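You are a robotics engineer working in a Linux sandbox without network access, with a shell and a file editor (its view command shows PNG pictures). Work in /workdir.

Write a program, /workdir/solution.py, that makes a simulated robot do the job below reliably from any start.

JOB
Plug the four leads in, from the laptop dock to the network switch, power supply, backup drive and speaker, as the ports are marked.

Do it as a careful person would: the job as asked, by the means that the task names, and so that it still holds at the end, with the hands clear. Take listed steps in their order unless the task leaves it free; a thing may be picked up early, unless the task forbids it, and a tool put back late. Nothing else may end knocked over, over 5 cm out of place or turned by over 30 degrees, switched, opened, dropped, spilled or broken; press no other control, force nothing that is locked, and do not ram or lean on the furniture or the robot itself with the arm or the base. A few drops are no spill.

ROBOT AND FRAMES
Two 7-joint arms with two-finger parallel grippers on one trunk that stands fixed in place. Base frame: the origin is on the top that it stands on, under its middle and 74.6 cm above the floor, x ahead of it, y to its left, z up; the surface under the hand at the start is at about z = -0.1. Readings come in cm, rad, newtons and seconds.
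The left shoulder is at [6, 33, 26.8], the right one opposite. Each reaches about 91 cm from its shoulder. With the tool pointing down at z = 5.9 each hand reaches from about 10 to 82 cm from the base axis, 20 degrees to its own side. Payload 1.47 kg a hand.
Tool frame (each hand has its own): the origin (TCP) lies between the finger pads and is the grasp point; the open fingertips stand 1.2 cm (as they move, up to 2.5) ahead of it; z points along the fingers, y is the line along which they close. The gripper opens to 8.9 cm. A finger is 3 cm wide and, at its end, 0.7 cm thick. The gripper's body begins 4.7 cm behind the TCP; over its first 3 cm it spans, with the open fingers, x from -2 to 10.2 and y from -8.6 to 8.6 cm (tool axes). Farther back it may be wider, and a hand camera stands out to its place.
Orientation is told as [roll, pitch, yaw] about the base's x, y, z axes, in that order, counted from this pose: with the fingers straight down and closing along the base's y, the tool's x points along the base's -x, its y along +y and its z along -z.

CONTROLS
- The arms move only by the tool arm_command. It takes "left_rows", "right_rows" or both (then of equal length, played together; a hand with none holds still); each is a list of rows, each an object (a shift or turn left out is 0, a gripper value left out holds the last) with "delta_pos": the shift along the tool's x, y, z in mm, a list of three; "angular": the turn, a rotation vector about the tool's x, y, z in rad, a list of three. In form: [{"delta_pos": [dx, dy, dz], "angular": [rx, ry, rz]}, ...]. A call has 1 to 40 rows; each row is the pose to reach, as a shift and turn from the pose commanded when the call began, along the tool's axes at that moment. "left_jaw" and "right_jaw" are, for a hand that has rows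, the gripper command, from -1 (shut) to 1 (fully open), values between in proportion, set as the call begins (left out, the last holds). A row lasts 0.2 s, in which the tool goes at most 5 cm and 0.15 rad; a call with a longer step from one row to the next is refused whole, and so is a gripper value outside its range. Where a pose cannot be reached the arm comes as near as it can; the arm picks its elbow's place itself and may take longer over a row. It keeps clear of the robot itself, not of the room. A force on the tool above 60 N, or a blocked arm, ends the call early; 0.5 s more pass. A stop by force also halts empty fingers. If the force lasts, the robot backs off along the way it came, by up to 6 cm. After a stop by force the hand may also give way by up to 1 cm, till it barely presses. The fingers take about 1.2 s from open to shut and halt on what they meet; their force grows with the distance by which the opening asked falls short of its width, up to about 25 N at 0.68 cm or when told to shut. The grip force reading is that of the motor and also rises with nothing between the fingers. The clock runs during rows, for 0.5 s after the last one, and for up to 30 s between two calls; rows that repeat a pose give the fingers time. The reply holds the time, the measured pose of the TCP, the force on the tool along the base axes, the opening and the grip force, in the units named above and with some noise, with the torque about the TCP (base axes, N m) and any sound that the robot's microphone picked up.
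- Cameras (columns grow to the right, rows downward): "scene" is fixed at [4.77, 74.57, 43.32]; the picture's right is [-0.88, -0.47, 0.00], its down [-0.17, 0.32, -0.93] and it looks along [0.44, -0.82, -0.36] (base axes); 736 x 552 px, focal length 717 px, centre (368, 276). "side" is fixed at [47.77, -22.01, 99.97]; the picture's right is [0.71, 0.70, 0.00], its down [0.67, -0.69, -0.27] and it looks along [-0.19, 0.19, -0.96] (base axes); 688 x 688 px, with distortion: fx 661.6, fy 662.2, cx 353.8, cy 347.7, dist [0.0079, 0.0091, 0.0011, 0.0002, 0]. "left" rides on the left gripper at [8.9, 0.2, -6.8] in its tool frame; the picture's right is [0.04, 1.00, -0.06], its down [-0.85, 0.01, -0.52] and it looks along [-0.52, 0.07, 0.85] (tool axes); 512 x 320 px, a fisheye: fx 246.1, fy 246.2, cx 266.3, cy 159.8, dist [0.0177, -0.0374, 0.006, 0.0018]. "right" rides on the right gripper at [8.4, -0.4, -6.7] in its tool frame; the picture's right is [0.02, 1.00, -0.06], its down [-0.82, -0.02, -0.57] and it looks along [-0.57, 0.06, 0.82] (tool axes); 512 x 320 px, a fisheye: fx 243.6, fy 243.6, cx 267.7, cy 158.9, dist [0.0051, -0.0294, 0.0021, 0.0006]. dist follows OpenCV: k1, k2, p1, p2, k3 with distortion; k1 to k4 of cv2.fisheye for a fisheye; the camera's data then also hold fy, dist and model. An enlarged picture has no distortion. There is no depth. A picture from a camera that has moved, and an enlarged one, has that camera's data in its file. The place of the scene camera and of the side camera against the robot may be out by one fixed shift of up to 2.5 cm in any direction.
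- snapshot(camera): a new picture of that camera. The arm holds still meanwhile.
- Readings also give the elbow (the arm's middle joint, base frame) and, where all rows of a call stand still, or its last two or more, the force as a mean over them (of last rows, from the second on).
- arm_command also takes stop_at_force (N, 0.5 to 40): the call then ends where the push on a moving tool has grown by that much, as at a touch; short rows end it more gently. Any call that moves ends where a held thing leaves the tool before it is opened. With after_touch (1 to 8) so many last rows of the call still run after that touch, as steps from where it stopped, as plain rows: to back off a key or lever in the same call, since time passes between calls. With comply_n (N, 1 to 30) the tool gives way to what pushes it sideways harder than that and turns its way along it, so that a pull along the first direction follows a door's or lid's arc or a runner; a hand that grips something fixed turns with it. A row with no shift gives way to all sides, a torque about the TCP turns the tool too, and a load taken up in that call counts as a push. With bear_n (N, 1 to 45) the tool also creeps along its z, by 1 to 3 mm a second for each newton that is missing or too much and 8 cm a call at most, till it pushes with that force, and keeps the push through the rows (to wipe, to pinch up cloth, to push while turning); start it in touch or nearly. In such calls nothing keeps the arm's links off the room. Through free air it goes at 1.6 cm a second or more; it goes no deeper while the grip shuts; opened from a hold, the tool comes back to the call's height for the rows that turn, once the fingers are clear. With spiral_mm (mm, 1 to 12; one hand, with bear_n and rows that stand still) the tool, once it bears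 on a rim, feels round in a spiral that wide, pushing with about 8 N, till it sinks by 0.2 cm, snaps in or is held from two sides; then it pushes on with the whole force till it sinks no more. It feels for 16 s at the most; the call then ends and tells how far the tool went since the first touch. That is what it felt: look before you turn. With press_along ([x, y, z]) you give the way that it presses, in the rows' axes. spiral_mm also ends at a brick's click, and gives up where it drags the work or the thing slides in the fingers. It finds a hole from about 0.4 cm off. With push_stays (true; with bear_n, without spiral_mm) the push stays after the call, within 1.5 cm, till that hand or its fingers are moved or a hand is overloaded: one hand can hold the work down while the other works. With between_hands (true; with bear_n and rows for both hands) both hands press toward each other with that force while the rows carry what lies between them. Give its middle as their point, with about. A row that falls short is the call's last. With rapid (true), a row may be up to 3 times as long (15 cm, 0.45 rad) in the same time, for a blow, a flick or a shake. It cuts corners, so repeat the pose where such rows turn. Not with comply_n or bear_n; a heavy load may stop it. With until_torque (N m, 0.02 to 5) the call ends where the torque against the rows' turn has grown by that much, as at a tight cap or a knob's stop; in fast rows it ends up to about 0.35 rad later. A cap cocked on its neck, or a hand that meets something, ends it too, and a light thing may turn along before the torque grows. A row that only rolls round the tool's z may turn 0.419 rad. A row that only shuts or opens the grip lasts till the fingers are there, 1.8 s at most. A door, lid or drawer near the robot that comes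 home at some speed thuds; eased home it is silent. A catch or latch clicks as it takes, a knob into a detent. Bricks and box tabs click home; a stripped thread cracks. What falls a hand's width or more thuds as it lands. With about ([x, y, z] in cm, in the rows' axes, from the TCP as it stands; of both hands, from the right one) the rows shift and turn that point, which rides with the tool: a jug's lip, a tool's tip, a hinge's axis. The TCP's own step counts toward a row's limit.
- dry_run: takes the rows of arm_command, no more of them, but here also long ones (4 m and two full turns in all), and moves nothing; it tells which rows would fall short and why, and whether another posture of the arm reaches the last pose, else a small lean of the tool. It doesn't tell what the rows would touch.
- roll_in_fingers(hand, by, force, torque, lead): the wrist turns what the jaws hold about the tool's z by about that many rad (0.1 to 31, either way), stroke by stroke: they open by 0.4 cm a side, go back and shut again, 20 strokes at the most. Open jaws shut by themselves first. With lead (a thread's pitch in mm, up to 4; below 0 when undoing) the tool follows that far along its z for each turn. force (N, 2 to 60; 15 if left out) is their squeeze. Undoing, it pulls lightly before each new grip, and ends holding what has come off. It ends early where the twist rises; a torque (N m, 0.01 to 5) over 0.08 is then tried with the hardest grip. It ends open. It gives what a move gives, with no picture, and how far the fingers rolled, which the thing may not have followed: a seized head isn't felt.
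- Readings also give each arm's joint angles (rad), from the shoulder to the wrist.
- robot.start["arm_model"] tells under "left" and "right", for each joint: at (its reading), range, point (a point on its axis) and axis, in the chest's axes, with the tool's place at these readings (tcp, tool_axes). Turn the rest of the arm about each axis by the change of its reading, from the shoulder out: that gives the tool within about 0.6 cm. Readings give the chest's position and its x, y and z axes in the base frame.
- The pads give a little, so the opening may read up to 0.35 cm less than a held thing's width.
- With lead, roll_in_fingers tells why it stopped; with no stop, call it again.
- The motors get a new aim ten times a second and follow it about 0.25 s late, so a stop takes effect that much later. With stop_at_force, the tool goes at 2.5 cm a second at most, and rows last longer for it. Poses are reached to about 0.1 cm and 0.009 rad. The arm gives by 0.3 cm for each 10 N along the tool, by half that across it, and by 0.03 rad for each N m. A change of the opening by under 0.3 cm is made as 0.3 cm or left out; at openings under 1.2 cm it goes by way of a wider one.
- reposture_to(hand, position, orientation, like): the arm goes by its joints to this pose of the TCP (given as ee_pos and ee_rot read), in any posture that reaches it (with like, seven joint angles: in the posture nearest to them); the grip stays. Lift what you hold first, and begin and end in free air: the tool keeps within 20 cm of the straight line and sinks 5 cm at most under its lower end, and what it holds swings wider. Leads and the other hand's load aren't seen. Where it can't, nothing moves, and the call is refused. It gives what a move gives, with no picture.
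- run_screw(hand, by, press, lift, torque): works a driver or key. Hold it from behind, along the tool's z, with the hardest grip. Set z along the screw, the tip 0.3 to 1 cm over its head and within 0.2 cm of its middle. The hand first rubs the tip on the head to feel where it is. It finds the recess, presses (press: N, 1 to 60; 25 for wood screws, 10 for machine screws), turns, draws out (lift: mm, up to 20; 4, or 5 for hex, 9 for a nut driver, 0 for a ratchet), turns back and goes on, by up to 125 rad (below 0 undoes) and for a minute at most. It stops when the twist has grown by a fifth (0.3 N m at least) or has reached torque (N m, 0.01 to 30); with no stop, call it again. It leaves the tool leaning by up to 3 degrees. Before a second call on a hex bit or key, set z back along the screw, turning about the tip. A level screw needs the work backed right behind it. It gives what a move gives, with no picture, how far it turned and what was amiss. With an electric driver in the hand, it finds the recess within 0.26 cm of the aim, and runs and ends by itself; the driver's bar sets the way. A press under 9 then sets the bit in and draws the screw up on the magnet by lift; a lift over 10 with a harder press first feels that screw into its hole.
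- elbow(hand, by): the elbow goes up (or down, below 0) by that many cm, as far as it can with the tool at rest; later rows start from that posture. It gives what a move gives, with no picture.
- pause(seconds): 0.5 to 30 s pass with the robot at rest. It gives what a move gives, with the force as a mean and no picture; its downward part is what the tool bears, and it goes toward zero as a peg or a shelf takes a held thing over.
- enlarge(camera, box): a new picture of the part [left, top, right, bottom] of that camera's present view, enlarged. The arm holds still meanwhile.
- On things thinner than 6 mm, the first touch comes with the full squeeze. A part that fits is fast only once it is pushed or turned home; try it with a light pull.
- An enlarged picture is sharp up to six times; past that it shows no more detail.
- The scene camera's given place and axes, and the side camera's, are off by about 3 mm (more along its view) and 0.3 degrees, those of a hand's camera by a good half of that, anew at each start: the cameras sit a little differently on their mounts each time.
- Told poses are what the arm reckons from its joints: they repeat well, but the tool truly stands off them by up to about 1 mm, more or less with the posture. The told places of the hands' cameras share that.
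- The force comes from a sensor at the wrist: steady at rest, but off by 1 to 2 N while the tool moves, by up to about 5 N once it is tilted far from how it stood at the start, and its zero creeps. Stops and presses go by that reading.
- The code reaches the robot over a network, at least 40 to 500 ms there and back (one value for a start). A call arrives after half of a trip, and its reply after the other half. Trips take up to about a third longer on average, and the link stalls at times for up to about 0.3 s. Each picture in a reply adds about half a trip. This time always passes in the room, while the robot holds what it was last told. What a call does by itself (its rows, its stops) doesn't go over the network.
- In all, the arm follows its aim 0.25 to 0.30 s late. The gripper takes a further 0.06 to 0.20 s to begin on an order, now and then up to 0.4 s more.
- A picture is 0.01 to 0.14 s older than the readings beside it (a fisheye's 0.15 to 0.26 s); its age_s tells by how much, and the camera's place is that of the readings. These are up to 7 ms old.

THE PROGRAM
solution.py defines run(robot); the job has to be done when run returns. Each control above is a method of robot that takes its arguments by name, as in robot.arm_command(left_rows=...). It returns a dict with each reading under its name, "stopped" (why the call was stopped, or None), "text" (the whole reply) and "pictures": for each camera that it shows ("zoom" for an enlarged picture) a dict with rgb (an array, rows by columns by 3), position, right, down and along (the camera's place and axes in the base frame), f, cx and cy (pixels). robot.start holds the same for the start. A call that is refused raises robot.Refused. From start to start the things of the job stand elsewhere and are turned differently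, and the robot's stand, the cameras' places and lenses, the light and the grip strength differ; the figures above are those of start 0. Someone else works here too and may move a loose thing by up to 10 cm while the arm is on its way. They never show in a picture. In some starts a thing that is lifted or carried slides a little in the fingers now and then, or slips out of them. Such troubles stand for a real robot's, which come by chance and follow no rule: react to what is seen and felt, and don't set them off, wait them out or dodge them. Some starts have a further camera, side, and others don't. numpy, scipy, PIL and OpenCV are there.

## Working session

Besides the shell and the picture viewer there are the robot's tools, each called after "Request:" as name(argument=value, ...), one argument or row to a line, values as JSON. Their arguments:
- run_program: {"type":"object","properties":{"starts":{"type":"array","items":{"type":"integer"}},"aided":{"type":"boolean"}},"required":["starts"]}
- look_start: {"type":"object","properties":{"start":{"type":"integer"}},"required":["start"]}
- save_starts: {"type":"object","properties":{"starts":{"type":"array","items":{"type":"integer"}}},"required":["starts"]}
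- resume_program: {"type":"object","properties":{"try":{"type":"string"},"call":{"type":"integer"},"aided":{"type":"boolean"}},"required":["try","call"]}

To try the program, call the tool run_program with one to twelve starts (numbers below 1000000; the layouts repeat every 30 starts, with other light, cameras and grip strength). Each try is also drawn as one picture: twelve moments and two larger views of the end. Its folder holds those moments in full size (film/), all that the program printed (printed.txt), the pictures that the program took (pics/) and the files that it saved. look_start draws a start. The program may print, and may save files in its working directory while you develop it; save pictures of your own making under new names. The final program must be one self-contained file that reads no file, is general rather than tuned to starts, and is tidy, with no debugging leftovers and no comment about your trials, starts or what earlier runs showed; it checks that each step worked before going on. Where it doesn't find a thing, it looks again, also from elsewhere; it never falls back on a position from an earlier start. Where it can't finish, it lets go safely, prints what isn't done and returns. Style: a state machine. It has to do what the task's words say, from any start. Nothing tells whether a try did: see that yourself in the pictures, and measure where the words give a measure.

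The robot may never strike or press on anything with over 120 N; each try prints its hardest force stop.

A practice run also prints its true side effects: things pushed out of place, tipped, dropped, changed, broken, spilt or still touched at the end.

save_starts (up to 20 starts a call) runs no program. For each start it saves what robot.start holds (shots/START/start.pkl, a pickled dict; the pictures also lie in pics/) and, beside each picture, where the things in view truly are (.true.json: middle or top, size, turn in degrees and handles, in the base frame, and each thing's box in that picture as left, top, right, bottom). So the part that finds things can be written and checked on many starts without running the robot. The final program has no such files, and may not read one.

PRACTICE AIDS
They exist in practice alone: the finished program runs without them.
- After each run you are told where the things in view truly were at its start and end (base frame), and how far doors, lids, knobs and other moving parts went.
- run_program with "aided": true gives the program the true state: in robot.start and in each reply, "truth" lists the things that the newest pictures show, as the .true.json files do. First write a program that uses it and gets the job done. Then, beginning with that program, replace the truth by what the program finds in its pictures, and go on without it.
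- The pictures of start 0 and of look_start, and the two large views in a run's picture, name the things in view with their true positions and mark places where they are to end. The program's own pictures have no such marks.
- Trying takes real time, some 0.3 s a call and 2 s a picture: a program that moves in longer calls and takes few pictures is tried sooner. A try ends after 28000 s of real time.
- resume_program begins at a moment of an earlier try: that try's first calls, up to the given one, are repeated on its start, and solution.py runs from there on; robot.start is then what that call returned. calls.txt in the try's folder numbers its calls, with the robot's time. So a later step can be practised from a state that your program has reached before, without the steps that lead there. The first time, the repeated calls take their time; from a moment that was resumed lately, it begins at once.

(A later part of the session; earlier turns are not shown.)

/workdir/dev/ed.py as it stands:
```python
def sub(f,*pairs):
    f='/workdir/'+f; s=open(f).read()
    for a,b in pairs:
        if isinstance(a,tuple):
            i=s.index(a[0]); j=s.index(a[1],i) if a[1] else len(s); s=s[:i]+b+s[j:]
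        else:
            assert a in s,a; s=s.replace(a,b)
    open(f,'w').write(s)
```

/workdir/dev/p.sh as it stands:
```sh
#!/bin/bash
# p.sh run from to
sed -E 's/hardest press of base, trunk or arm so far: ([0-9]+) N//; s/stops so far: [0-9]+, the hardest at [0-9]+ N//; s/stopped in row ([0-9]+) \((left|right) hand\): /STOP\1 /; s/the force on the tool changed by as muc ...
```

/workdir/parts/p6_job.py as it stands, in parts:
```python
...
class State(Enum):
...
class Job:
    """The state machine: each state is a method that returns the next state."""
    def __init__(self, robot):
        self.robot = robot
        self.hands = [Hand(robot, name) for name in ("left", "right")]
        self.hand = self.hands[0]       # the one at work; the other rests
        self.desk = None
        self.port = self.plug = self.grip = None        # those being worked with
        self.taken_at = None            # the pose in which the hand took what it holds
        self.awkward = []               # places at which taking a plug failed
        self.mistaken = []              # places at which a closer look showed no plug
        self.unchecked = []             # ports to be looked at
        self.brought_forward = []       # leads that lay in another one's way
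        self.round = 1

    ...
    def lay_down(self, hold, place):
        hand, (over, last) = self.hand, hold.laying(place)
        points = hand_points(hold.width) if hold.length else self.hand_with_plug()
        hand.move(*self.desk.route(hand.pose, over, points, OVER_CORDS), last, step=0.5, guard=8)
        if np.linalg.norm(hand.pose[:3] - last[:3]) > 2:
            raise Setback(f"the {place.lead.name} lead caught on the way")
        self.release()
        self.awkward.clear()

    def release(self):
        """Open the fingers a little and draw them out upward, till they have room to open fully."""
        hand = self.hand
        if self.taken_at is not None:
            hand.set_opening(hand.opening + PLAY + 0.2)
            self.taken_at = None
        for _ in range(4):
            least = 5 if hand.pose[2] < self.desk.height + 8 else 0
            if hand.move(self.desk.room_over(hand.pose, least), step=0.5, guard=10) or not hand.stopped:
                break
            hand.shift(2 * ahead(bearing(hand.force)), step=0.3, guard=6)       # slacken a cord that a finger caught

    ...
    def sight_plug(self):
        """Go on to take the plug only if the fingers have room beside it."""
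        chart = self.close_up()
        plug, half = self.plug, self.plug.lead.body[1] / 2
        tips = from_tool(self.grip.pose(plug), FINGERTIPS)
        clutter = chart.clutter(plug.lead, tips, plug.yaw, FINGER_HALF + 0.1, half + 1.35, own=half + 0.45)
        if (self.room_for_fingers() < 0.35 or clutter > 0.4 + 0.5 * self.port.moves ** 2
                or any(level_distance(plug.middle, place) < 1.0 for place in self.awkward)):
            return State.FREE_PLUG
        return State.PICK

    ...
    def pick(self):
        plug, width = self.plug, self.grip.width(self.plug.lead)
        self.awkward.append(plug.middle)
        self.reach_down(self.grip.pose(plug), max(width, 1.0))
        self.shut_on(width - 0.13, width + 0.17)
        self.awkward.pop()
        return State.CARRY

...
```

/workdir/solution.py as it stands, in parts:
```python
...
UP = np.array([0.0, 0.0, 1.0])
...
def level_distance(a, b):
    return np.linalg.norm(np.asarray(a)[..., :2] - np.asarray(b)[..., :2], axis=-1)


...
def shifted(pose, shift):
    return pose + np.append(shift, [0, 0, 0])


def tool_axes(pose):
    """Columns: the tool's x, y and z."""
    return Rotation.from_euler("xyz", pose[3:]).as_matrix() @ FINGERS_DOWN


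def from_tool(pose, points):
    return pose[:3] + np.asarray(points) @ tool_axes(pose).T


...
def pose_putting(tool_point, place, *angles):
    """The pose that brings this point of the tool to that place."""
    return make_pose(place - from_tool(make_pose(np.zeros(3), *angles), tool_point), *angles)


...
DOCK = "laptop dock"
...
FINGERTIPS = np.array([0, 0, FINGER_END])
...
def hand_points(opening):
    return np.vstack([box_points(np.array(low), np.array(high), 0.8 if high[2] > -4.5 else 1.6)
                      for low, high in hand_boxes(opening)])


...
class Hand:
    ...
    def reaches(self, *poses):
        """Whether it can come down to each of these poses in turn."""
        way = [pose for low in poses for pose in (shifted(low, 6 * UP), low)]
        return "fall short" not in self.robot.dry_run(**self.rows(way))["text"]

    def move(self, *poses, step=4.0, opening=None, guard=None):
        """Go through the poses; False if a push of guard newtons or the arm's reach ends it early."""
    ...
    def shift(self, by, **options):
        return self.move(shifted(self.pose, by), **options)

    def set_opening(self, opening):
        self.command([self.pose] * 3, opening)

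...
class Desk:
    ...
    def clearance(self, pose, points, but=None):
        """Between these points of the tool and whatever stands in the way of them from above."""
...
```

```bash
cd /workdir && python - <<'EOF'
import sys; sys.path.insert(0,'dev')
from ed import sub
sub('parts/p6_job.py',
('''        self.awkward = []               # places at which taking a plug failed
''','''        self.cramped = []               # places from which a plug could not be picked for its port
        self.awkward = []               # places at which a lead could not be pinched to move it
'''),
('''        self.release()
        self.awkward.clear()
''','''        lead = place.lead
        if not hold.length and not lead.is_round and abs(hand.opening - lead.body[1]) > 0.13:
            self.tip_over(place)
        self.release()
        self.cramped, self.awkward = [], []

    def tip_over(self, place):
        """Lean a plug that is held on edge over to one side, and draw the fingers out from under it."""
        hand = self.hand
        upright = shifted(hand.pose, 1.3 * UP)
        for roll in (0.95, -0.95):
            tipped = pose_putting(FINGERTIPS, from_tool(upright, FINGERTIPS), place.yaw, 0.0, roll)
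            clear = shifted(tipped, -3 * tool_axes(tipped)[:, 2])
            if self.desk.clearance(clear, hand_points(3.0)) > 1.5 and hand.reaches(tipped, clear):
                hand.move(upright, tipped, guard=8)
                hand.set_opening(hand.opening + 0.5)
                hand.move(clear, shifted(upright, 3 * UP), guard=8)
                return
'''),
('''clutter > 0.4 + 0.5 * self.port.moves ** 2
                or any(level_distance(plug.middle, place) < 1.0 for place in self.awkward)):''','''clutter > 0.4 + 0.5 * self.port.moves
                or any(level_distance(plug.middle, place) < 1.0 for place in self.cramped)):'''),
('''        self.awkward.append(plug.middle)
''','''        self.cramped.append(plug.middle)
'''),
('''        self.awkward.pop()
''','''        self.cramped.pop()
'''))
EOF
cat build.sh; cat > dev/tiptest.py <<'EOF'

# test: tip the plug onto its side first
_sp=Job.sight_plug; _ld=Job.lay_down; _rel=Job.release; _done=set()
def _sight(self):
    s=_sp(self)
    return State.FREE_PLUG if id(self.port) not in _done else s
def _lay(self,hold,place):
    if id(self.port) not in _done and not hold.length:
        _done.add(id(self.port))
        def rel(): del self.release; self.tip_over(place); self.release()
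        self.release=rel
    _ld(self,hold,place)
Job.sight_plug=_sight; Job.lay_down=_lay
EOF
./build.sh dev "LIMIT=1500" "ONLY=[0,1,4,5]" && cat dev/tiptest.py >> solution.py
```

```text
#!/bin/bash
cd /workdir
python - "$@" <<'P'
import glob,sys
s='\n\n'.join(open(f).read().rstrip('\n')+'\n' for f in sorted(glob.glob('parts/p*.py')))
if len(sys.argv)>1: s+=open('dev/spy.py').read()+'\nONLY=None; LIMIT=1000\n'+'\n'.join(sys.argv[2:])
compile(s,'solution.py','exec'); open('solution.py','w').write(s); print(s.count('\n'),'lines')
P
python dev/lint.py
1645 lines
unused: []
long lines: 0
```

Request:
run_program(
  starts=[259,251],
)

```text
start 259: the program ran to its end; ended at 523 s after 248 calls; force stops 0; side effects: none; picture: runs/057_start259/film.png
truly, at the start (base frame, cm): network lead middle [24.3, 16.3, 0.1]; network plug middle [41.1, 5.5, 0.5], turned -72.0 degrees; network plug middle [33.7, 30.4, 0.5], turned -96.0 degrees; power lead middle [25.7, 18.6, 0.1]; power plug middle [27.0, 14.7, 0.4], turned -63.0 degrees; power plug middle [37.0, 18.6, 0.4], turned -112.0 degrees; drive lead middle [31.0, -12.3, 0.1]; drive plug middle [38.8, -4.7, 0.3], turned -62.0 degrees; drive plug middle [36.8, -14.4, 0.3], turned -52.0 degrees; sound lead middle [18.6, -16.3, 0.1]; sound plug middle [30.2, -1.4, 0.4], turned -85.0 degrees; sound plug middle [33.0, -30.8, 0.4], turned -84.0 degrees
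truly, at the end (base frame, cm): network lead middle [29.5, 19.9, 0.8]; network plug middle [42.7, 5.3, 2.8], turned -89.0 degrees; network plug middle [42.0, 36.6, 2.8], turned -89.0 degrees; power lead middle [27.6, 21.3, 0.1]; power plug middle [29.0, 14.3, 0.4], turned -98.0 degrees; power plug middle [36.9, 18.8, 0.4], turned -139.0 degrees; drive lead middle [35.4, -9.6, 1.5]; drive plug middle [42.6, -3.6, 2.8], turned -86.0 degrees; drive plug middle [42.9, -15.9, 2.8], turned -88.0 degrees; sound lead middle [18.6, -16.3, 0.1]; sound plug middle [30.2, -1.4, 0.4], turned -85.0 degrees; sound plug middle [33.0, -30.8, 0.4], turned -84.0 degrees
F.nF.nF.dF.d
END t 522 cpu 45; WANT 42.4,5.3 41.7,36.6 42.1,9.5 41.9,22.1 42.5,-3.5 42.8,-15.9 42.6,0.8 43.5,-30.3 z2.9 x1

start 251: the program ran to its end; ended at 584 s after 325 calls; force stops 0; side effects: none; picture: runs/057_start251/film.png
truly, at the start (base frame, cm): network lead middle [25.4, 24.4, -0.5]; network plug middle [32.7, 3.4, -0.1], turned -139.0 degrees; network plug middle [36.4, 32.2, -0.1], turned -160.0 degrees; power lead middle [29.1, 15.5, -0.5]; power plug middle [33.9, 10.8, -0.2], turned -83.0 degrees; power plug middle [36.3, 13.5, -0.2], turned -151.0 degrees; drive lead middle [28.2, -11.4, -0.5]; drive plug middle [37.8, -7.8, -0.3], turned -91.0 degrees; drive plug middle [33.6, -17.0, -0.3], turned -90.0 degrees; sound lead middle [19.1, -17.9, -0.5]; sound plug middle [33.7, -5.6, -0.2], turned -92.0 degrees; sound plug middle [29.6, -37.8, -0.2], turned -125.0 degrees
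truly, at the end (base frame, cm): network lead middle [34.9, 16.4, 0.1]; network plug middle [44.7, -0.3, 2.2], turned -102.0 degrees; network plug middle [50.4, 30.5, 2.2], turned -100.0 degrees; power lead middle [32.4, 16.4, -0.5]; power plug middle [36.4, 9.5, -0.2], turned -103.0 degrees; power plug middle [37.4, 13.3, -0.2], turned -174.0 degrees; drive lead middle [34.6, -13.3, 1.1]; drive plug middle [42.9, -8.9, 2.2], turned -100.0 degrees; drive plug middle [40.6, -21.1, 2.2], turned -100.0 degrees; sound lead middle [19.1, -17.8, -0.5]; sound plug middle [33.6, -5.7, -0.2], turned -93.0 degrees; sound plug middle [29.6, -37.8, -0.2], turned -125.0 degrees
FF.nF.nF.dF.d
END t 584 cpu 50; WANT 44.5,-0.3 50.2,30.5 44.9,4.0 47.3,16.2 42.6,-8.8 40.4,-21.1 43.7,-4.7 38.2,-35.3 z2.3 x1
```

```bash
cd /workdir && for r in 057_259 057_251; do dev/p.sh $r | grep -A14 "hold len 0.0" | grep -E "g8|dry|hold" | cut -c1-150; done
```

```text
 hold len 0.0 n [40.81 5.39] 0.30 m0.96 -> n [34.69 5.17] 0.03 m1.00
 58 l [34.01 5.19 2.74] [-0. 0. 0.03] [ 0.3 0. -0.1] 1.49 g8 E31 J2.1,-1.1
 60 l [33.92 7.2 3.03] [-0.94 0.01 0.03] [ 0.3 -0.1 -0.5] 1.49 g8 E55 J2.6,-0.3
 63 l [34.04 5.23 7.01] [0. 0. 0.02] [ 0.1 0. -0.2] 2.01 g8 E32 J2.0,-1.2
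 hold len 0.0 n [33.29 30.43] -0.09 m0.84 -> n [32.01 34.32] 0.03 m1.00
 113 l [33.21 34.3 2.71] [0. 0. 0.02] [ 0.3 -0.2 -0.5] 1.49 g8 E52 J2.6,-0.9
 115 l [33.19 36.34 3. ] [-0.95 -0. 0.03] [ 0.1 -0.7 -0.8] 1.49 g8 E62 J2.2,-1.2
 117 l [33.19 34.31 7.03] [0. 0.01 0.02] [ 0.2 -0.4 -0.5] 2.01 g8 E52 J2.5,-1.0
 hold len 0.0 d [38.69 -4.77] 0.49 m0.94 -> d [34.96 -3.74] 0.53 m1.00
 165 r [34.51 -4. 2.63] [0. 0. 0.52] [0.2 0.3 0.8] 1.71 g8 E-8 J2.0,-1.0
 167 r [33.46 -2.26 2.94] [-0.95 0. 0.53] [ 0.2 -0.1 0.7] 1.71 g8 E-3 J1.3,-1.4
 169 r [34.54 -4.01 6.95] [-0.01 -0. 0.53] [0.5 0.1 0.7] 2.2 g8 E-12 J1.9,-0.9
 hold len 0.0 d [ 37.28 -14.07] 0.00 m0.94 -> d [ 33.28 -16.19] 0.03 m1.00
 216 r [ 32.64 -16.24 2.85] [ 0.01 -0.12 0.02] [ 0.3 -0.4 0.8] 1.67 g8 E-18 J2.4,-0.5
 218 r [ 32.87 -14.24 3.08] [-0.96 -0. 0.03] [ 0.2 -0.5 0.6] 1.67 g8 E-3 J1.6,-1.4
 220 r [ 32.61 -16.21 7.15] [ 0.01 -0.11 0.02] [ 0.4 -0.1 1.1] 2.2 g8 E-19 J2.4,-0.7
 hold len 0.0 n [34.72 4.28] -1.38 m0.95 -> n [38.84 0.78] -0.18 m1.00
 dry left hand would fall short: row 3, 4, 5, 6 (row 3: joint 1 at its end (1 is at the shoulder); short by 2.8 cm and 0.297 rad; another posture of t
 95 r [37.46 1.08 2.04] [-0. 0. -0.19] [ 0. 0. -0.2] 1.51 g8 E-6 J1.7,-1.2
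 dry right hand would fall short: row 1, 2, 3, 4 (row 1: joint 6 at its end (1 is at the shoulder); short by 3.2 cm and 0.454 rad; another posture of 
 98 r [37.21 -0.77 2.68] [ 0.93 -0.01 -0.18] [-0.3 -0.2 -0.5] 1.51 g8 E-11 J2.5,-1.5 the right forearm leant on something, up to 36 N STOP11 the arm w
 100 r [37.46 1.08 6.33] [-0. 0.01 -0.18] [-0.2 0.2 -0.3] 2.01 g8 E-7 J1.7,-1.2 the right forearm leant on something, up to 6 N
 hold len 0.0 n [36.95 32.11] -0.26 m0.88 -> n [40.59 32.25] -0.18 m1.00
 175 l [41.84 32.04 2.01] [ 0. 0. -0.18] [ 0.3 -0.1 0.3] 1.48 g8 E50 J2.2,-1.0
 177 l [42.16 34.06 2.26] [-0.96 0. -0.18] [ 0.3 -0.3 0.2] 1.48 g8 E59 J1.7,-1.3
 179 l [41.84 32.01 6.3 ] [ 0. 0. -0.17] [0.5 0. 0.2] 2.01 g8 E50 J2.2,-1.1
 hold len 0.0 d [37.7 -7.74] -0.01 m0.94 -> d [ 34.56 -11.49] -0.18 m1.00
 243 r [ 33.95 -11.39 2.32] [ 0. -0.12 -0.18] [ 0. 0.1 -0.3] 1.68 g8 E-12 J2.3,-0.7
 dry right hand would fall short: row 3, 4 (row 3: joint 5, 6 at its end (1 is at the shoulder); short by 6.2 cm and 0.0 rad; another posture of the a
 246 r [ 33.87 -13.36 2.62] [ 0.94 0.01 -0.18] [ 0. 0.3 -0.5] 1.68 g8 E-22 J2.7,-1.5
 248 r [ 33.95 -11.49 6.64] [ 0.01 -0.12 -0.18] [-0.4 0.1 -0.3] 2.19 g8 E-14 J2.3,-0.8
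 hold len 0.0 d [ 33.94 -17.31] -0.40 m0.94 -> d [ 32.71 -21.69] -0.18 m1.00
 294 r [ 34.05 -21.92 2.08] [ 0. 0. -0.18] [ 0. 0.1 -0.3] 1.72 g8 E-18 J2.4,-0.7
 296 r [ 34.32 -19.87 2.33] [-0.95 -0. -0.18] [-0.3 0.2 -0.1] 1.72 g8 E-4 J1.6,-1.4
 298 r [ 34.14 -21.89 6.37] [-0. 0. -0.18] [-0.5 0.3 -0.7] 2.19 g8 E-18 J2.4,-0.8
```

```bash
cd /workdir && python - <<'EOF'
import sys; sys.path.insert(0,'dev')
from ed import sub
sub('parts/p6_job.py',
(('''        lead = place.lead
        if not hold.length and not lead.is_round''','''    def release(self):'''),
'''        if not hold.length and abs(hand.opening - hold.width) > 0.13:
            hand.shift(1.0 * UP)        # a plug that is held on edge needs room to twist back
        self.release()
        self.cramped, self.awkward = [], []

'''))
EOF
cat > dev/tiptest.py <<'EOF'

# test: tip the plug onto its side first
_sp=Job.sight_plug; _ld=Job.lay_down; _rel=Job.release; _done=set()
def _sight(self):
    s=_sp(self)
    return State.FREE_PLUG if id(self.port) not in _done and self.port.device!=DOCK else s
def _tip(self,place):
    hand=self.hand; up=shifted(hand.pose,3.4*UP)
    tipped=pose_putting(FINGERTIPS,from_tool(up,FINGERTIPS),place.yaw,0.0,1.25)
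    hand.move(up,tipped,guard=8); hand.set_opening(hand.opening+0.5)
    hand.move(shifted(tipped,-3*tool_axes(tipped)[:,2]),shifted(up,3*UP),guard=8)
def _lay(self,hold,place):
    if id(self.port) not in _done and not hold.length and self.port.device!=DOCK:
        _done.add(id(self.port))
        def rel(): del self.release; _tip(self,place); self.release()
        self.release=rel
    _ld(self,hold,place)
Job.sight_plug=_sight; Job.lay_down=_lay
EOF
./build.sh dev "LIMIT=900" "ONLY=[1]" && cat dev/tiptest.py >> solution.py
```

```text
1631 lines
unused: []
long lines: 0
```

Request:
run_program(
  starts=[259,251,245],
)

```text
start 259: the program ran to its end; ended at 169 s after 86 calls; force stops 0; side effects: none; picture: runs/058_start259/film.png
truly, at the start (base frame, cm): network lead middle [24.3, 16.3, 0.1]; network plug middle [41.1, 5.5, 0.5], turned -72.0 degrees; network plug middle [33.7, 30.4, 0.5], turned -96.0 degrees; power lead middle [25.7, 18.6, 0.1]; power plug middle [27.0, 14.7, 0.4], turned -63.0 degrees; power plug middle [37.0, 18.6, 0.4], turned -112.0 degrees; drive lead middle [31.0, -12.3, 0.1]; drive plug middle [38.8, -4.7, 0.3], turned -62.0 degrees; drive plug middle [36.8, -14.4, 0.3], turned -52.0 degrees; sound lead middle [18.6, -16.3, 0.1]; sound plug middle [30.2, -1.4, 0.4], turned -85.0 degrees; sound plug middle [33.0, -30.8, 0.4], turned -84.0 degrees
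truly, at the end (base frame, cm): network lead middle [29.0, 19.4, 0.5]; network plug middle [41.1, 5.5, 0.5], turned -75.0 degrees; network plug middle [42.0, 36.6, 2.8], turned -89.0 degrees; power lead middle [27.6, 21.2, 0.1]; power plug middle [28.9, 14.2, 0.4], turned -97.0 degrees; power plug middle [37.0, 18.8, 0.4], turned -138.0 degrees; drive lead middle [31.0, -12.3, 0.1]; drive plug middle [38.8, -4.7, 0.3], turned -62.0 degrees; drive plug middle [36.8, -14.4, 0.3], turned -52.0 degrees; sound lead middle [18.6, -16.3, 0.1]; sound plug middle [30.2, -1.4, 0.4], turned -85.0 degrees; sound plug middle [33.0, -30.8, 0.4], turned -84.0 degrees
F.n
END t 169 cpu 19; WANT 42.4,5.1 41.8,36.6 42.1,9.5 41.7,22.0 42.4,-3.6 42.8,-15.9 42.6,0.8 43.5,-30.4 z2.9 x1

start 251: the program ran to its end; ended at 235 s after 134 calls; force stops 0; side effects: none; picture: runs/058_start251/film.png
truly, at the start (base frame, cm): network lead middle [25.4, 24.4, -0.5]; network plug middle [32.7, 3.4, -0.1], turned -139.0 degrees; network plug middle [36.4, 32.2, -0.1], turned -160.0 degrees; power lead middle [29.1, 15.5, -0.5]; power plug middle [33.9, 10.8, -0.2], turned -83.0 degrees; power plug middle [36.3, 13.5, -0.2], turned -151.0 degrees; drive lead middle [28.2, -11.4, -0.5]; drive plug middle [37.8, -7.8, -0.3], turned -91.0 degrees; drive plug middle [33.6, -17.0, -0.3], turned -90.0 degrees; sound lead middle [19.1, -17.9, -0.5]; sound plug middle [33.7, -5.6, -0.2], turned -92.0 degrees; sound plug middle [29.6, -37.8, -0.2], turned -125.0 degrees
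truly, at the end (base frame, cm): network lead middle [35.4, 16.0, 0.3]; network plug middle [44.8, -0.3, 2.2], turned -101.0 degrees; network plug middle [50.4, 30.5, 2.2], turned -100.0 degrees; power lead middle [29.1, 15.6, -0.5]; power plug middle [33.9, 10.7, -0.2], turned -84.0 degrees; power plug middle [36.3, 13.5, -0.2], turned -151.0 degrees; drive lead middle [28.2, -11.4, -0.5]; drive plug middle [37.8, -7.8, -0.3], turned -91.0 degrees; drive plug middle [33.6, -17.0, -0.3], turned -90.0 degrees; sound lead middle [19.1, -17.9, -0.5]; sound plug middle [33.7, -5.6, -0.2], turned -92.0 degrees; sound plug middle [29.6, -37.8, -0.2], turned -125.0 degrees
.nF.n
END t 235 cpu 20; WANT 44.5,-0.3 50.2,30.5 44.9,4.0 47.2,16.2 42.5,-8.9 40.3,-21.1 43.7,-4.7 38.1,-35.3 z2.3 x1

start 245: the program ran to its end; ended at 169 s after 88 calls; force stops 0; side effects: none; picture: runs/058_start245/film.png
truly, at the start (base frame, cm): network lead middle [24.3, 24.5, -0.5]; network plug middle [37.3, 9.7, -0.1], turned -98.0 degrees; network plug middle [36.4, 40.7, -0.1], turned -102.0 degrees; power lead middle [35.2, 23.0, -0.5]; power plug middle [39.1, 17.6, -0.1], turned -100.0 degrees; power plug middle [45.6, 29.0, -0.1], turned -70.0 degrees; drive lead middle [37.5, -10.8, -0.5]; drive plug middle [48.1, -9.7, -0.2], turned -86.0 degrees; drive plug middle [40.5, -17.8, -0.2], turned -116.0 degrees; sound lead middle [30.2, -14.5, -0.5]; sound plug middle [42.7, -0.7, -0.1], turned -82.0 degrees; sound plug middle [43.8, -21.9, -0.1], turned -82.0 degrees
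truly, at the end (base frame, cm): network lead middle [28.7, 24.3, -0.1]; network plug middle [37.3, 9.7, -0.1], turned -96.0 degrees; network plug middle [46.0, 37.7, 2.3], turned -89.0 degrees; power lead middle [35.2, 23.0, -0.5]; power plug middle [39.1, 17.6, -0.1], turned -100.0 degrees; power plug middle [45.6, 29.0, -0.1], turned -70.0 degrees; drive lead middle [37.5, -10.8, -0.5]; drive plug middle [48.1, -9.7, -0.2], turned -86.0 degrees; drive plug middle [40.5, -17.8, -0.2], turned -116.0 degrees; sound lead middle [30.2, -14.5, -0.5]; sound plug middle [42.7, -0.7, -0.1], turned -82.0 degrees; sound plug middle [43.8, -21.9, -0.1], turned -82.0 degrees
F.n
END t 169 cpu 18; WANT 46.3,6.2 45.8,37.7 45.9,10.6 45.7,23.1 46.2,-2.5 46.6,-14.9 46.5,1.9 47.2,-29.3 z2.4 x1
```

```bash
cd /workdir && for r in 058_259 058_251; do dev/p.sh $r | grep -A14 "hold len 0.0" | grep -E "g8|dry|hold" | cut -c1-170; done
```

```text
 hold len 0.0 n [33.22 30.42] -0.10 m0.78 -> n [34.03 34.36] 0.03 m1.00
 53 l [35.27 34.36 2.88] [-0. 0. 0.03] [ 0.5 -0.1 -0.3] 1.49 g8 E48 J2.5,-0.8
 54 l [35.25 36.74 4.56] [-1.24 -0. 0.03] [-0.2 0. -0.2] 1.49 g8 E62 J1.9,-1.3
 56 l [35.26 34.4 9.35] [-0.01 0.01 0.02] [ 0.3 -0.3 -0.2] 2.01 g8 E48 J2.4,-0.9
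 hold len 0.0 n [36.92 32.27] -0.43 m0.69 -> n [40.6 32.24] -0.18 m1.00
 86 l [41.84 32.01 2.01] [ 0. 0. -0.18] [0.4 0. 0.1] 1.48 g8 E48 J2.2,-0.9
 87 l [42.25 34.35 3.69] [-1.25 0. -0.18] [ 0.4 -0.1 0.2] 1.48 g8 E58 J1.5,-1.4
 89 l [41.82 32.01 8.48] [ 0. 0. -0.18] [0.4 0. 0.2] 2.01 g8 E48 J2.2,-1.0
```

```bash
cd /workdir && ./build.sh dev "LIMIT=1800"
```

```text
1630 lines
unused: []
long lines: 0
```

Request:
run_program(
  starts=[265,266,267,268,270,271,272,273,274,294],
)

```text
start 265: the program ran to its end; ended at 720 s after 414 calls; force stops 0; side effects: none; picture: runs/059_start265/film.png
truly, at the start (base frame, cm): network lead middle [19.9, 5.3, 0.1]; network plug middle [36.8, -9.7, 0.5], turned -52.0 degrees; network plug middle [19.3, 23.6, 0.5], turned -59.0 degrees; power lead middle [31.6, 10.4, 0.1]; power plug middle [37.6, 8.3, 0.4], turned -25.0 degrees; power plug middle [35.3, 21.2, 0.4], turned -68.0 degrees; drive lead middle [42.6, -24.3, 0.1]; drive plug middle [45.5, -19.3, 0.3], turned -83.0 degrees; drive plug middle [53.3, -25.3, 0.3], turned -62.0 degrees; sound lead middle [35.4, -21.2, 0.1]; sound plug middle [44.7, -6.7, 0.4], turned -87.0 degrees; sound plug middle [50.8, -36.9, 0.4], turned -88.0 degrees
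truly, at the end (base frame, cm): network lead middle [30.2, 13.4, 0.7]; network plug middle [45.6, -1.0, 2.8], turned -76.0 degrees; network plug middle [38.1, 29.4, 2.8], turned -76.0 degrees; power lead middle [36.0, 6.7, 1.4]; power plug middle [44.3, 3.2, 2.8], turned -76.0 degrees; power plug middle [41.3, 15.2, 2.9], turned -76.0 degrees; drive lead middle [41.8, -16.8, 1.8]; drive plug middle [47.4, -9.6, 2.8], turned -76.0 degrees; drive plug middle [50.4, -21.6, 2.8], turned -76.0 degrees; sound lead middle [38.3, -22.4, 0.8]; sound plug middle [46.7, -5.2, 2.8], turned -76.0 degrees; sound plug middle [54.3, -35.6, 2.8], turned -76.0 degrees
.F.nF.n.s.s.p.p.dF.d
pick: the fingers came down on something; END t 720 cpu 70; WANT 45.4,-0.9 37.9,29.4 44.2,3.2 41.2,15.3 47.3,-9.6 50.4,-21.6 46.7,-5.2 54.2,-35.6 z2.9 x1

start 266: the program ran to its end; ended at 714 s after 333 calls; force stops 0; side effects: none; picture: runs/059_start266/film.png
truly, at the start (base frame, cm): network lead middle [22.5, 35.8, -0.3]; network plug middle [37.8, 19.2, 0.1], turned -118.0 degrees; network plug middle [29.8, 51.3, 0.1], turned -119.0 degrees; power lead middle [28.7, 32.9, -0.3]; power plug middle [37.7, 29.3, 0.1], turned -82.0 degrees; power plug middle [34.9, 38.0, 0.1], turned -95.0 degrees; drive lead middle [34.4, -0.2, -0.3]; drive plug middle [37.0, 4.3, 0.0], turned -118.0 degrees; drive plug middle [44.9, -6.0, 0.0], turned -89.0 degrees; sound lead middle [27.8, -5.8, -0.3]; sound plug middle [40.3, 10.5, 0.1], turned -102.0 degrees; sound plug middle [37.8, -20.5, 0.1], turned -55.0 degrees
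truly, at the end (base frame, cm): network lead middle [32.0, 32.3, 0.4]; network plug middle [45.5, 18.8, 2.5], turned -85.0 degrees; network plug middle [42.9, 50.0, 2.5], turned -85.0 degrees; power lead middle [36.9, 28.6, 1.5]; power plug middle [44.9, 23.2, 2.5], turned -86.0 degrees; power plug middle [43.8, 35.5, 2.5], turned -84.0 degrees; drive lead middle [39.4, 3.7, 0.9]; drive plug middle [46.0, 10.1, 2.4], turned -86.0 degrees; drive plug middle [47.0, -2.3, 2.4], turned -85.0 degrees; sound lead middle [34.6, -2.1, 0.4]; sound plug middle [45.9, 14.5, 2.4], turned -85.0 degrees; sound plug middle [48.6, -16.7, 2.4], turned -85.0 degrees
.n.n.s.sRs.p.p.dF.d.d
enter_port: the drive plug did not find its port; END t 714 cpu 46; WANT 45.4,18.8 42.7,50.0 44.8,23.2 43.7,35.6 45.9,10.0 47.0,-2.4 45.8,14.4 48.6,-16.8 z2.6 x1

start 267: the program ran to its end; ended at 612 s after 306 calls; force stops 0; side effects: none; picture: runs/059_start267/film.png
truly, at the start (base frame, cm): network lead middle [27.2, 22.1, -0.1]; network plug middle [42.3, 4.7, 0.3], turned -89.0 degrees; network plug middle [32.8, 39.9, 0.3], turned -124.0 degrees; power lead middle [32.0, 18.5, 0.0]; power plug middle [42.4, 13.1, 0.3], turned -116.0 degrees; power plug middle [35.7, 24.6, 0.3], turned -86.0 degrees; drive lead middle [38.2, -14.3, -0.1]; drive plug middle [40.7, -1.9, 0.2], turned -23.0 degrees; drive plug middle [43.5, -17.9, 0.2], turned -16.0 degrees; sound lead middle [25.8, -19.7, -0.1]; sound plug middle [34.8, -4.6, 0.3], turned -63.0 degrees; sound plug middle [40.9, -32.7, 0.3], turned -100.0 degrees
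truly, at the end (base frame, cm): network lead middle [28.9, 17.3, 0.7]; network plug middle [45.0, 5.9, 2.7], turned -75.0 degrees; network plug middle [37.1, 36.2, 2.7], turned -76.0 degrees; power lead middle [34.9, 14.3, 1.9]; power plug middle [43.6, 10.2, 2.7], turned -77.0 degrees; power plug middle [40.4, 22.2, 2.8], turned -76.0 degrees; drive lead middle [41.6, -9.4, 1.2]; drive plug middle [46.9, -2.6, 2.7], turned -76.0 degrees; drive plug middle [50.0, -14.7, 2.7], turned -74.0 degrees; sound lead middle [38.5, -15.6, 0.6]; sound plug middle [46.1, 1.7, 2.7], turned -75.0 degrees; sound plug middle [54.0, -28.6, 2.7], turned -76.0 degrees
.n.n.s.sRs.p.p.d.d.d
enter_port: the drive plug did not find its port; END t 612 cpu 44; WANT 44.8,5.9 36.9,36.2 43.4,10.1 40.3,22.1 46.9,-2.7 50.0,-14.6 46.1,1.7 54.0,-28.6 z2.8 x1

start 268: the program ran to its end; ended at 614 s after 331 calls; force stops 0; side effects: none; picture: runs/059_start268/film.png
truly, at the start (base frame, cm): network lead middle [26.1, 18.7, 0.3]; network plug middle [25.9, -2.1, 0.6], turned -138.0 degrees; network plug middle [45.9, 26.1, 0.5], turned -86.0 degrees; power lead middle [35.6, 17.7, 0.1]; power plug middle [37.0, 7.5, 0.5], turned -127.0 degrees; power plug middle [46.0, 19.3, 0.5], turned -123.0 degrees; drive lead middle [25.0, -12.8, 0.1]; drive plug middle [33.1, -7.3, 0.4], turned -101.0 degrees; drive plug middle [31.5, -17.2, 0.4], turned -71.0 degrees; sound lead middle [19.6, -13.5, 0.2]; sound plug middle [28.2, 4.5, 0.5], turned -88.0 degrees; sound plug middle [35.7, -25.2, 0.5], turned -84.0 degrees
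truly, at the end (base frame, cm): network lead middle [35.7, 16.6, 0.8]; network plug middle [45.0, -0.5, 2.9], turned -99.0 degrees; network plug middle [50.0, 30.4, 2.9], turned -99.0 degrees; power lead middle [39.1, 11.2, 1.8]; power plug middle [45.4, 3.9, 2.8], turned -99.0 degrees; power plug middle [47.4, 16.1, 2.9], turned -99.0 degrees; drive lead middle [35.0, -14.3, 1.9]; drive plug middle [43.3, -9.1, 2.9], turned -99.0 degrees; drive plug middle [41.3, -21.4, 2.9], turned -99.0 degrees; sound lead middle [29.2, -18.6, 0.9]; sound plug middle [44.3, -4.9, 2.9], turned -99.0 degrees; sound plug middle [39.3, -35.8, 2.9], turned -99.0 degrees
.n.nF.s.sRs.p.pF.d.d
END t 614 cpu 53; WANT 44.8,-0.5 49.8,30.4 45.3,3.9 47.3,16.1 43.1,-9.1 41.2,-21.4 44.2,-4.8 39.2,-35.8 z2.9 x1

start 270: the program ran to its end; ended at 602 s after 314 calls; force stops 0; side effects: none; picture: runs/059_start270/film.png
truly, at the start (base frame, cm): network lead middle [21.2, 10.4, 0.1]; network plug middle [36.7, -0.7, 0.5], turned -99.0 degrees; network plug middle [30.3, 26.1, 0.5], turned -93.0 degrees; power lead middle [31.8, 7.2, 0.1]; power plug middle [36.8, 5.3, 0.5], turned -30.0 degrees; power plug middle [39.8, 14.5, 0.5], turned -65.0 degrees; drive lead middle [39.8, -15.8, 0.1]; drive plug middle [48.6, -11.9, 0.4], turned -108.0 degrees; drive plug middle [44.2, -17.6, 0.4], turned -44.0 degrees; sound lead middle [33.9, -28.4, 0.1]; sound plug middle [32.0, -7.1, 0.5], turned -36.0 degrees; sound plug middle [49.1, -29.4, 0.5], turned -17.0 degrees
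truly, at the end (base frame, cm): network lead middle [32.3, 13.9, 0.8]; network plug middle [46.9, 3.2, 2.8], turned -77.0 degrees; network plug middle [39.8, 33.7, 2.9], turned -77.0 degrees; power lead middle [37.0, 12.2, 1.7]; power plug middle [45.6, 7.4, 2.9], turned -77.0 degrees; power plug middle [42.8, 19.5, 2.9], turned -77.0 degrees; drive lead middle [43.0, -13.3, 1.5]; drive plug middle [48.6, -5.4, 2.8], turned -78.0 degrees; drive plug middle [51.4, -17.5, 2.8], turned -77.0 degrees; sound lead middle [39.6, -19.4, 0.8]; sound plug middle [47.9, -1.1, 2.8], turned -77.0 degrees; sound plug middle [55.0, -31.6, 2.8], turned -76.0 degrees
.n.n.s.sRs.p.pF.d.d
END t 602 cpu 44; WANT 46.7,3.1 39.6,33.6 45.5,7.3 42.7,19.4 48.5,-5.5 51.3,-17.6 47.8,-1.1 54.9,-31.6 z2.9 x1

start 271: the program ran to its end; ended at 523 s after 282 calls; force stops 0; side effects: none; picture: runs/059_start271/film.png
truly, at the start (base frame, cm): network lead middle [26.6, 10.0, 0.2]; network plug middle [41.7, 2.3, 0.6], turned -69.0 degrees; network plug middle [35.5, 27.1, 0.6], turned -53.0 degrees; power lead middle [30.0, 14.3, 0.2]; power plug middle [29.8, 6.7, 0.6], turned -114.0 degrees; power plug middle [42.4, 16.1, 0.6], turned -102.0 degrees; drive lead middle [27.8, -18.3, 0.2]; drive plug middle [36.4, -15.3, 0.5], turned -133.0 degrees; drive plug middle [30.4, -24.8, 0.5], turned -54.0 degrees; sound lead middle [29.2, -20.0, 0.2]; sound plug middle [40.6, -7.7, 0.6], turned -141.0 degrees; sound plug middle [41.9, -35.0, 0.6], turned -97.0 degrees
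truly, at the end (base frame, cm): network lead middle [33.3, 13.7, 0.9]; network plug middle [45.5, -1.9, 3.0], turned -89.0 degrees; network plug middle [45.1, 29.4, 3.0], turned -89.0 degrees; power lead middle [37.7, 8.4, 2.1]; power plug middle [45.1, 2.5, 3.0], turned -89.0 degrees; power plug middle [45.0, 14.9, 3.0], turned -89.0 degrees; drive lead middle [38.1, -16.3, 1.4]; drive plug middle [45.2, -10.6, 3.0], turned -90.0 degrees; drive plug middle [45.4, -23.1, 2.9], turned -89.0 degrees; sound lead middle [33.2, -22.3, 0.9]; sound plug middle [45.6, -6.3, 3.0], turned -89.0 degrees; sound plug middle [45.9, -37.6, 2.9], turned -90.0 degrees
.n.n.s.sRs.p.p.d.d
END t 523 cpu 43; WANT 45.3,-1.9 45.0,29.2 45.0,2.5 44.9,14.7 45.1,-10.7 45.3,-23.1 45.5,-6.3 45.8,-37.5 z3.1 x1

start 272: the program ran to its end; ended at 585 s after 327 calls; force stops 0; side effects: none; picture: runs/059_start272/film.png
truly, at the start (base frame, cm): network lead middle [30.0, 16.3, 0.0]; network plug middle [42.0, 0.2, 0.4], turned -92.0 degrees; network plug middle [43.2, 31.5, 0.4], turned -92.0 degrees; power lead middle [26.0, 10.4, 0.3]; power plug middle [33.2, 6.4, 0.3], turned -109.0 degrees; power plug middle [34.4, 13.4, 0.3], turned -70.0 degrees; drive lead middle [36.0, -15.0, 0.0]; drive plug middle [41.2, -14.4, 0.2], turned -139.0 degrees; drive plug middle [43.5, -21.1, 0.2], turned -93.0 degrees; sound lead middle [32.8, -15.1, 0.0]; sound plug middle [45.1, 3.8, 0.3], turned -91.0 degrees; sound plug middle [43.1, -29.9, 0.3], turned -50.0 degrees
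truly, at the end (base frame, cm): network lead middle [34.2, 15.4, 0.8]; network plug middle [46.4, -0.1, 2.7], turned -92.0 degrees; network plug middle [47.1, 31.2, 2.7], turned -91.0 degrees; power lead middle [39.0, 10.5, 1.2]; power plug middle [46.2, 4.3, 2.8], turned -92.0 degrees; power plug middle [46.5, 16.7, 2.7], turned -92.0 degrees; drive lead middle [38.6, -14.5, 1.7]; drive plug middle [45.8, -8.9, 2.7], turned -92.0 degrees; drive plug middle [45.6, -21.3, 2.7], turned -91.0 degrees; sound lead middle [33.1, -20.5, 0.8]; sound plug middle [46.3, -4.5, 2.7], turned -91.0 degrees; sound plug middle [45.6, -35.8, 2.7], turned -91.0 degrees
.sF.sRs.n.n.p.p.dF.d
END t 585 cpu 54; WANT 46.2,-0.1 47.0,31.2 46.1,4.4 46.4,16.7 45.8,-8.9 45.5,-21.3 46.2,-4.5 45.5,-35.8 z2.9 x1

start 273: the program ran to its end; ended at 578 s after 306 calls; force stops 0; side effects: none; picture: runs/059_start273/film.png
truly, at the start (base frame, cm): network lead middle [24.6, 16.5, -0.2]; network plug middle [39.1, 3.5, 0.2], turned -59.0 degrees; network plug middle [33.5, 29.2, 0.2], turned -117.0 degrees; power lead middle [27.6, 7.4, 0.0]; power plug middle [36.9, -1.1, 0.2], turned -114.0 degrees; power plug middle [31.0, 13.7, 0.2], turned -83.0 degrees; drive lead middle [32.8, -21.0, -0.2]; drive plug middle [33.7, -13.2, 0.1], turned -78.0 degrees; drive plug middle [44.1, -26.6, 0.1], turned -109.0 degrees; sound lead middle [32.3, -30.2, -0.2]; sound plug middle [26.5, -8.4, 0.2], turned -36.0 degrees; sound plug middle [48.7, -31.6, 0.2], turned 4.0 degrees
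truly, at the end (base frame, cm): network lead middle [28.6, 16.4, 0.6]; network plug middle [43.9, 2.5, 2.6], turned -80.0 degrees; network plug middle [38.6, 33.3, 2.6], turned -80.0 degrees; power lead middle [34.9, 12.7, 2.0]; power plug middle [42.9, 6.7, 2.6], turned -80.0 degrees; power plug middle [40.8, 19.0, 2.7], turned -81.0 degrees; drive lead middle [39.3, -14.1, 1.1]; drive plug middle [45.1, -6.3, 2.5], turned -80.0 degrees; drive plug middle [47.2, -18.5, 2.5], turned -79.0 degrees; sound lead middle [34.9, -19.3, 0.5]; sound plug middle [44.7, -1.9, 2.6], turned -80.0 degrees; sound plug middle [50.0, -32.7, 2.6], turned -80.0 degrees
.n.n.sF.sRs.p.p.d.d
END t 578 cpu 44; WANT 43.8,2.5 38.4,33.3 42.7,6.8 40.7,19.0 45.0,-6.2 47.2,-18.4 44.6,-1.8 50.0,-32.6 z2.7 x1

start 274: the program ran to its end; ended at 624 s after 333 calls; force stops 0; side effects: none; picture: runs/059_start274/film.png
truly, at the start (base frame, cm): network lead middle [27.6, 16.9, -0.4]; network plug middle [42.3, 5.0, 0.0], turned -66.0 degrees; network plug middle [34.7, 35.3, 0.0], turned -108.0 degrees; power lead middle [32.2, 23.1, -0.3]; power plug middle [33.3, 12.1, 0.0], turned -153.0 degrees; power plug middle [40.3, 23.2, 0.0], turned -154.0 degrees; drive lead middle [36.9, -13.4, -0.4]; drive plug middle [41.8, -10.2, -0.1], turned -169.0 degrees; drive plug middle [41.0, -25.1, -0.1], turned -137.0 degrees; sound lead middle [17.0, -10.0, -0.3]; sound plug middle [31.2, 5.3, 0.0], turned -107.0 degrees; sound plug middle [27.3, -26.1, 0.0], turned -107.0 degrees
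truly, at the end (base frame, cm): network lead middle [33.5, 17.8, 0.3]; network plug middle [45.2, 2.7, 2.4], turned -92.0 degrees; network plug middle [47.0, 34.0, 2.4], turned -93.0 degrees; power lead middle [38.2, 13.2, 1.3]; power plug middle [45.2, 7.2, 2.4], turned -93.0 degrees; power plug middle [45.9, 19.6, 2.4], turned -93.0 degrees; drive lead middle [36.8, -11.9, 1.3]; drive plug middle [44.4, -6.0, 2.4], turned -94.0 degrees; drive plug middle [43.7, -18.4, 2.5], turned -92.0 degrees; sound lead middle [32.1, -15.5, 0.3]; sound plug middle [45.1, -1.6, 2.4], turned -93.0 degrees; sound plug middle [43.3, -32.9, 2.4], turned -93.0 degrees
.n.nF.s.sRs.p.pF.d.d
END t 624 cpu 48; WANT 45.0,2.8 46.8,34.0 45.1,7.2 45.7,19.6 44.3,-6.0 43.6,-18.3 44.9,-1.6 43.1,-32.8 z2.5 x1

start 294: the program ran to its end; ended at 841 s after 454 calls; force stops 0; side effects: none; picture: runs/059_start294/film.png
truly, at the start (base frame, cm): network lead middle [29.5, 17.9, -0.1]; network plug middle [32.4, 2.2, 0.3], turned -55.0 degrees; network plug middle [45.9, 30.9, 0.3], turned -136.0 degrees; power lead middle [33.1, 13.8, -0.1]; power plug middle [42.4, 7.2, 0.2], turned -119.0 degrees; power plug middle [37.7, 19.8, 0.2], turned -101.0 degrees; drive lead middle [30.0, -7.9, -0.1]; drive plug middle [42.1, -5.2, 0.1], turned -95.0 degrees; drive plug middle [29.7, -17.3, 0.2], turned -145.0 degrees; sound lead middle [32.7, -13.8, 0.0]; sound plug middle [46.4, 1.2, 0.2], turned -97.0 degrees; sound plug middle [45.3, -29.3, 0.2], turned -110.0 degrees
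truly, at the end (base frame, cm): network lead middle [34.7, 18.2, 0.5]; network plug middle [47.7, 2.3, 2.6], turned -89.0 degrees; network plug middle [47.3, 33.6, 2.6], turned -89.0 degrees; power lead middle [40.2, 12.1, 1.3]; power plug middle [47.4, 6.7, 2.6], turned -89.0 degrees; power plug middle [47.2, 19.1, 2.6], turned -89.0 degrees; drive lead middle [40.3, -12.7, 1.1]; drive plug middle [47.5, -6.5, 2.6], turned -89.0 degrees; drive plug middle [47.7, -19.0, 2.6], turned -88.0 degrees; sound lead middle [37.9, -20.3, 0.6]; sound plug middle [47.8, -2.1, 2.6], turned -89.0 degrees; sound plug middle [48.2, -33.4, 2.6], turned -89.0 degrees
.s.sRs.nF.n.p.p.F.dFF.d
pick: the fingers came down on something; END t 841 cpu 80; WANT 47.7,2.3 47.1,33.6 47.3,6.7 47.1,19.0 47.5,-6.5 47.7,-18.9 47.8,-2.1 48.2,-33.5 z2.7 x1
```

```bash
cd /workdir && cp -r parts old/parts_059 && for r in 059_266 059_267 055_247; do n=$(dev/p.sh $r | grep -n "did not find its port" | cut -d: -f1); echo "#### $r"; dev/p.sh $r $((n-32)) $((n+52)) | grep -E "gauge \(|== enter|g3.5 .*STOP|b10|did not|pic .*\| d" | grep -v -E "\] (2\.[0-9]+) g3.5" | cut -c1-210 | tail -17; done
```

```text
#### 059_266
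 pic | 70 | d [39.72 -3.44] -0.05 m0.92
 gauge ('drive', array([ 0.11, -19.02, 2.99]), 0.98)
 pic | 72 | d [39.75 -3.52] -0.04 m0.92
== enter_port call 280 t 584 pic 73 drive backup drive
 281 r [-0.88 0.02 0.01] [ 0. -0.01 0.09] [1.22 0.19 0.2 ] 1.73 g3.5 E-8 J1.5,-1.2 STOP11 touch
 282 r [-0.52 0.02 0.12] [0.01 0.02 0.09] [-9.86 -0.24 1.4 ] 1.73 b10.0 E-8 J1.5,-1.3
 283 r [-0.33 -0.03 -0.06] [0.01 0.01 0.09] [-5.38 0.47 -1.3 ] 1.73 b10.0 g4 E-8 J1.5,-1.3 went: [0.19, -0.05, -0.17]
enter_port: the drive plug did not find its port
 pic | 73 | d [39.69 -3.68] -0.08 m0.93
 pic | 74 | d [39.7 -3.66] -0.08 m0.92
 gauge ('drive', array([ 0.14, -19.01, 2.99]), 0.98)
 pic | 76 | d [39.78 -3.71] -0.08 m0.92
== enter_port call 306 t 661 pic 77 drive backup drive
 307 r [-0.65 0.04 0.03] [ 0. -0. 0.09] [ 0.68 0.84 -0.2 ] 1.73 g3.5 E-8 J1.5,-1.3 STOP13 touch
 308 r [-0.44 0.04 0.08] [-0. 0.01 0.09] [-9.28 -1.59 1.4 ] 1.73 b10.0 E-8 J1.5,-1.3
 309 r [-0.39 -0.02 -0.15] [0.02 0. 0.09] [ 0.86 0.63 -1.5 ] 1.67 b10.0 g4 E-8 J1.5,-1.3 went: [0.04, -0.06, -0.24] STOP7 it sank and bears again, or is held from two sides
 311 r [ 0.1 0.01 -0.09] [0.02 0.02 0.09] [ 0.12 0.19 -0.7 ] 1.67 g3.5 E-8 J1.4,-1.3 STOP3 touch
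#### 059_267
 pic | 64 | d [ 43.34 -17.06] 0.66 m0.95
 gauge ('drive', array([ -0.01, -18.92, 2.87]), 0.98)
 pic | 66 | d [ 43.31 -17.04] 0.66 m0.94
== enter_port call 256 t 500 pic 67 drive backup drive
 257 r [-0.86 0.01 0.02] [0. 0. 0.26] [-0.3 -0.34 -0.1 ] 1.72 g3.5 E-11 J1.7,-1.2 STOP12 touch
 258 r [-0.59 -0.06 0.07] [0. 0.01 0.26] [-7.19 -0.99 0.1 ] 1.72 b10.0 E-11 J1.7,-1.2
 259 r [-0.5 -0.13 0.02] [0.03 0.01 0.25] [-7.89 -2.46 1.5 ] 1.72 b10.0 g4 E-11 J1.7,-1.2 went: [0.11, -0.03, -0.06]
enter_port: the drive plug did not find its port
 pic | 67 | d [ 43.44 -16.9 ] 0.46 m0.96
 pic | 68 | d [ 43.42 -16.86] 0.46 m0.94
 gauge ('drive', array([ -0.01, -18.93, 2.9 ]), 0.98)
 pic | 70 | d [ 43.33 -16.86] 0.45 m0.94
== enter_port call 279 t 564 pic 71 drive backup drive
 280 r [-0.94 -0.03 0.03] [-0. -0.01 0.26] [ 1.19 0.2 -0.1 ] 1.68 g3.5 E-11 J1.8,-1.2 STOP9 touch
 281 r [-0.66 -0.06 0.08] [-0. 0.01 0.26] [-10.2 -0.61 1.4 ] 1.68 b10.0 E-11 J1.7,-1.2
 282 r [-0.62 -0.13 -0.07] [0.01 0. 0.27] [ 0.56 0.16 -1.5 ] 1.72 b10.0 g4 E-11 J1.7,-1.2 went: [0.06, -0.07, -0.16] STOP7 it sank and bears again, or is held from two sides
 284 r [-0.07 -0.11 -0.06] [0.01 0.01 0.27] [ 0.14 -0.24 -1. ] 1.72 g3.5 E-11 J1.7,-1.2 STOP4 touch
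#### 055_247
 335 r [-0.69 0.05 0.04] [ 0. -0. 0.12] [-0.33 -0.26 -0.3 ] 1.68 g3.5 E-8 J1.2,-1.3 STOP13 touch
 336 r [-0.48 0.03 0.06] [-0. 0.01 0.12] [-11.95 -3.12 2.1 ] 1.68 b10.0 E-8 J1.2,-1.4
 337 r [-0.41 -0. -0.04] [-0.01 -0.02 0.13] [-8.73 0.23 0.7 ] 1.68 b10.0 g4 E-7 J1.2,-1.4 went: [0.08, -0.04, -0.09]
enter_port: the drive plug did not find its port
 pic | 97 | d [ 40.62 -16.4 ] -0.36 m0.94 | d [41.83 -7.65] -0.35 m0.93
 pic | 98 | d [ 40.63 -16.39] -0.36 m0.90
 pic | 99 | d [41.84 -7.64] -0.35 m0.93
 gauge ('drive', array([ 0.04, -6.55, 3.02]), 0.95)
 pic | 101 | d [41.8 -7.63] -0.35 m0.94
== enter_port call 358 t 719 pic 102 drive laptop dock
 359 r [-0.89 -0.02 -0.06] [ 0. -0.01 0.12] [ 0.64 -0.58 -1.8 ] 1.68 g3.5 E-7 J1.3,-1.3 STOP11 touch
 360 r [-0.48 0.03 -0.03] [0. 0.01 0.12] [-11.64 -3.05 2.2 ] 1.68 b10.0 E-8 J1.2,-1.4
 361 r [-0.44 -0.03 -0.05] [0.02 0. 0.12] [-0.61 -0.93 -0.7 ] 1.68 b10.0 g4 E-8 J1.3,-1.4 went: [0.04, -0.06, -0.02] STOP7 it sank and bears again, or is held from two sides
 363 r [ 0.08 0. -0.04] [0.02 0.01 0.12] [-1. -0.79 -0.3 ] 1.68 g3.5 E-8 J1.2,-1.4 STOP4 touch
 pic | 103 | d [ 40.78 -15.42] -0.89 m0.94
 pic | 104 | d [ 40.79 -15.4 ] -0.87 m0.91
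 gauge ('drive', array([ 0.04, -18.94, 2.97]), 0.99)
```

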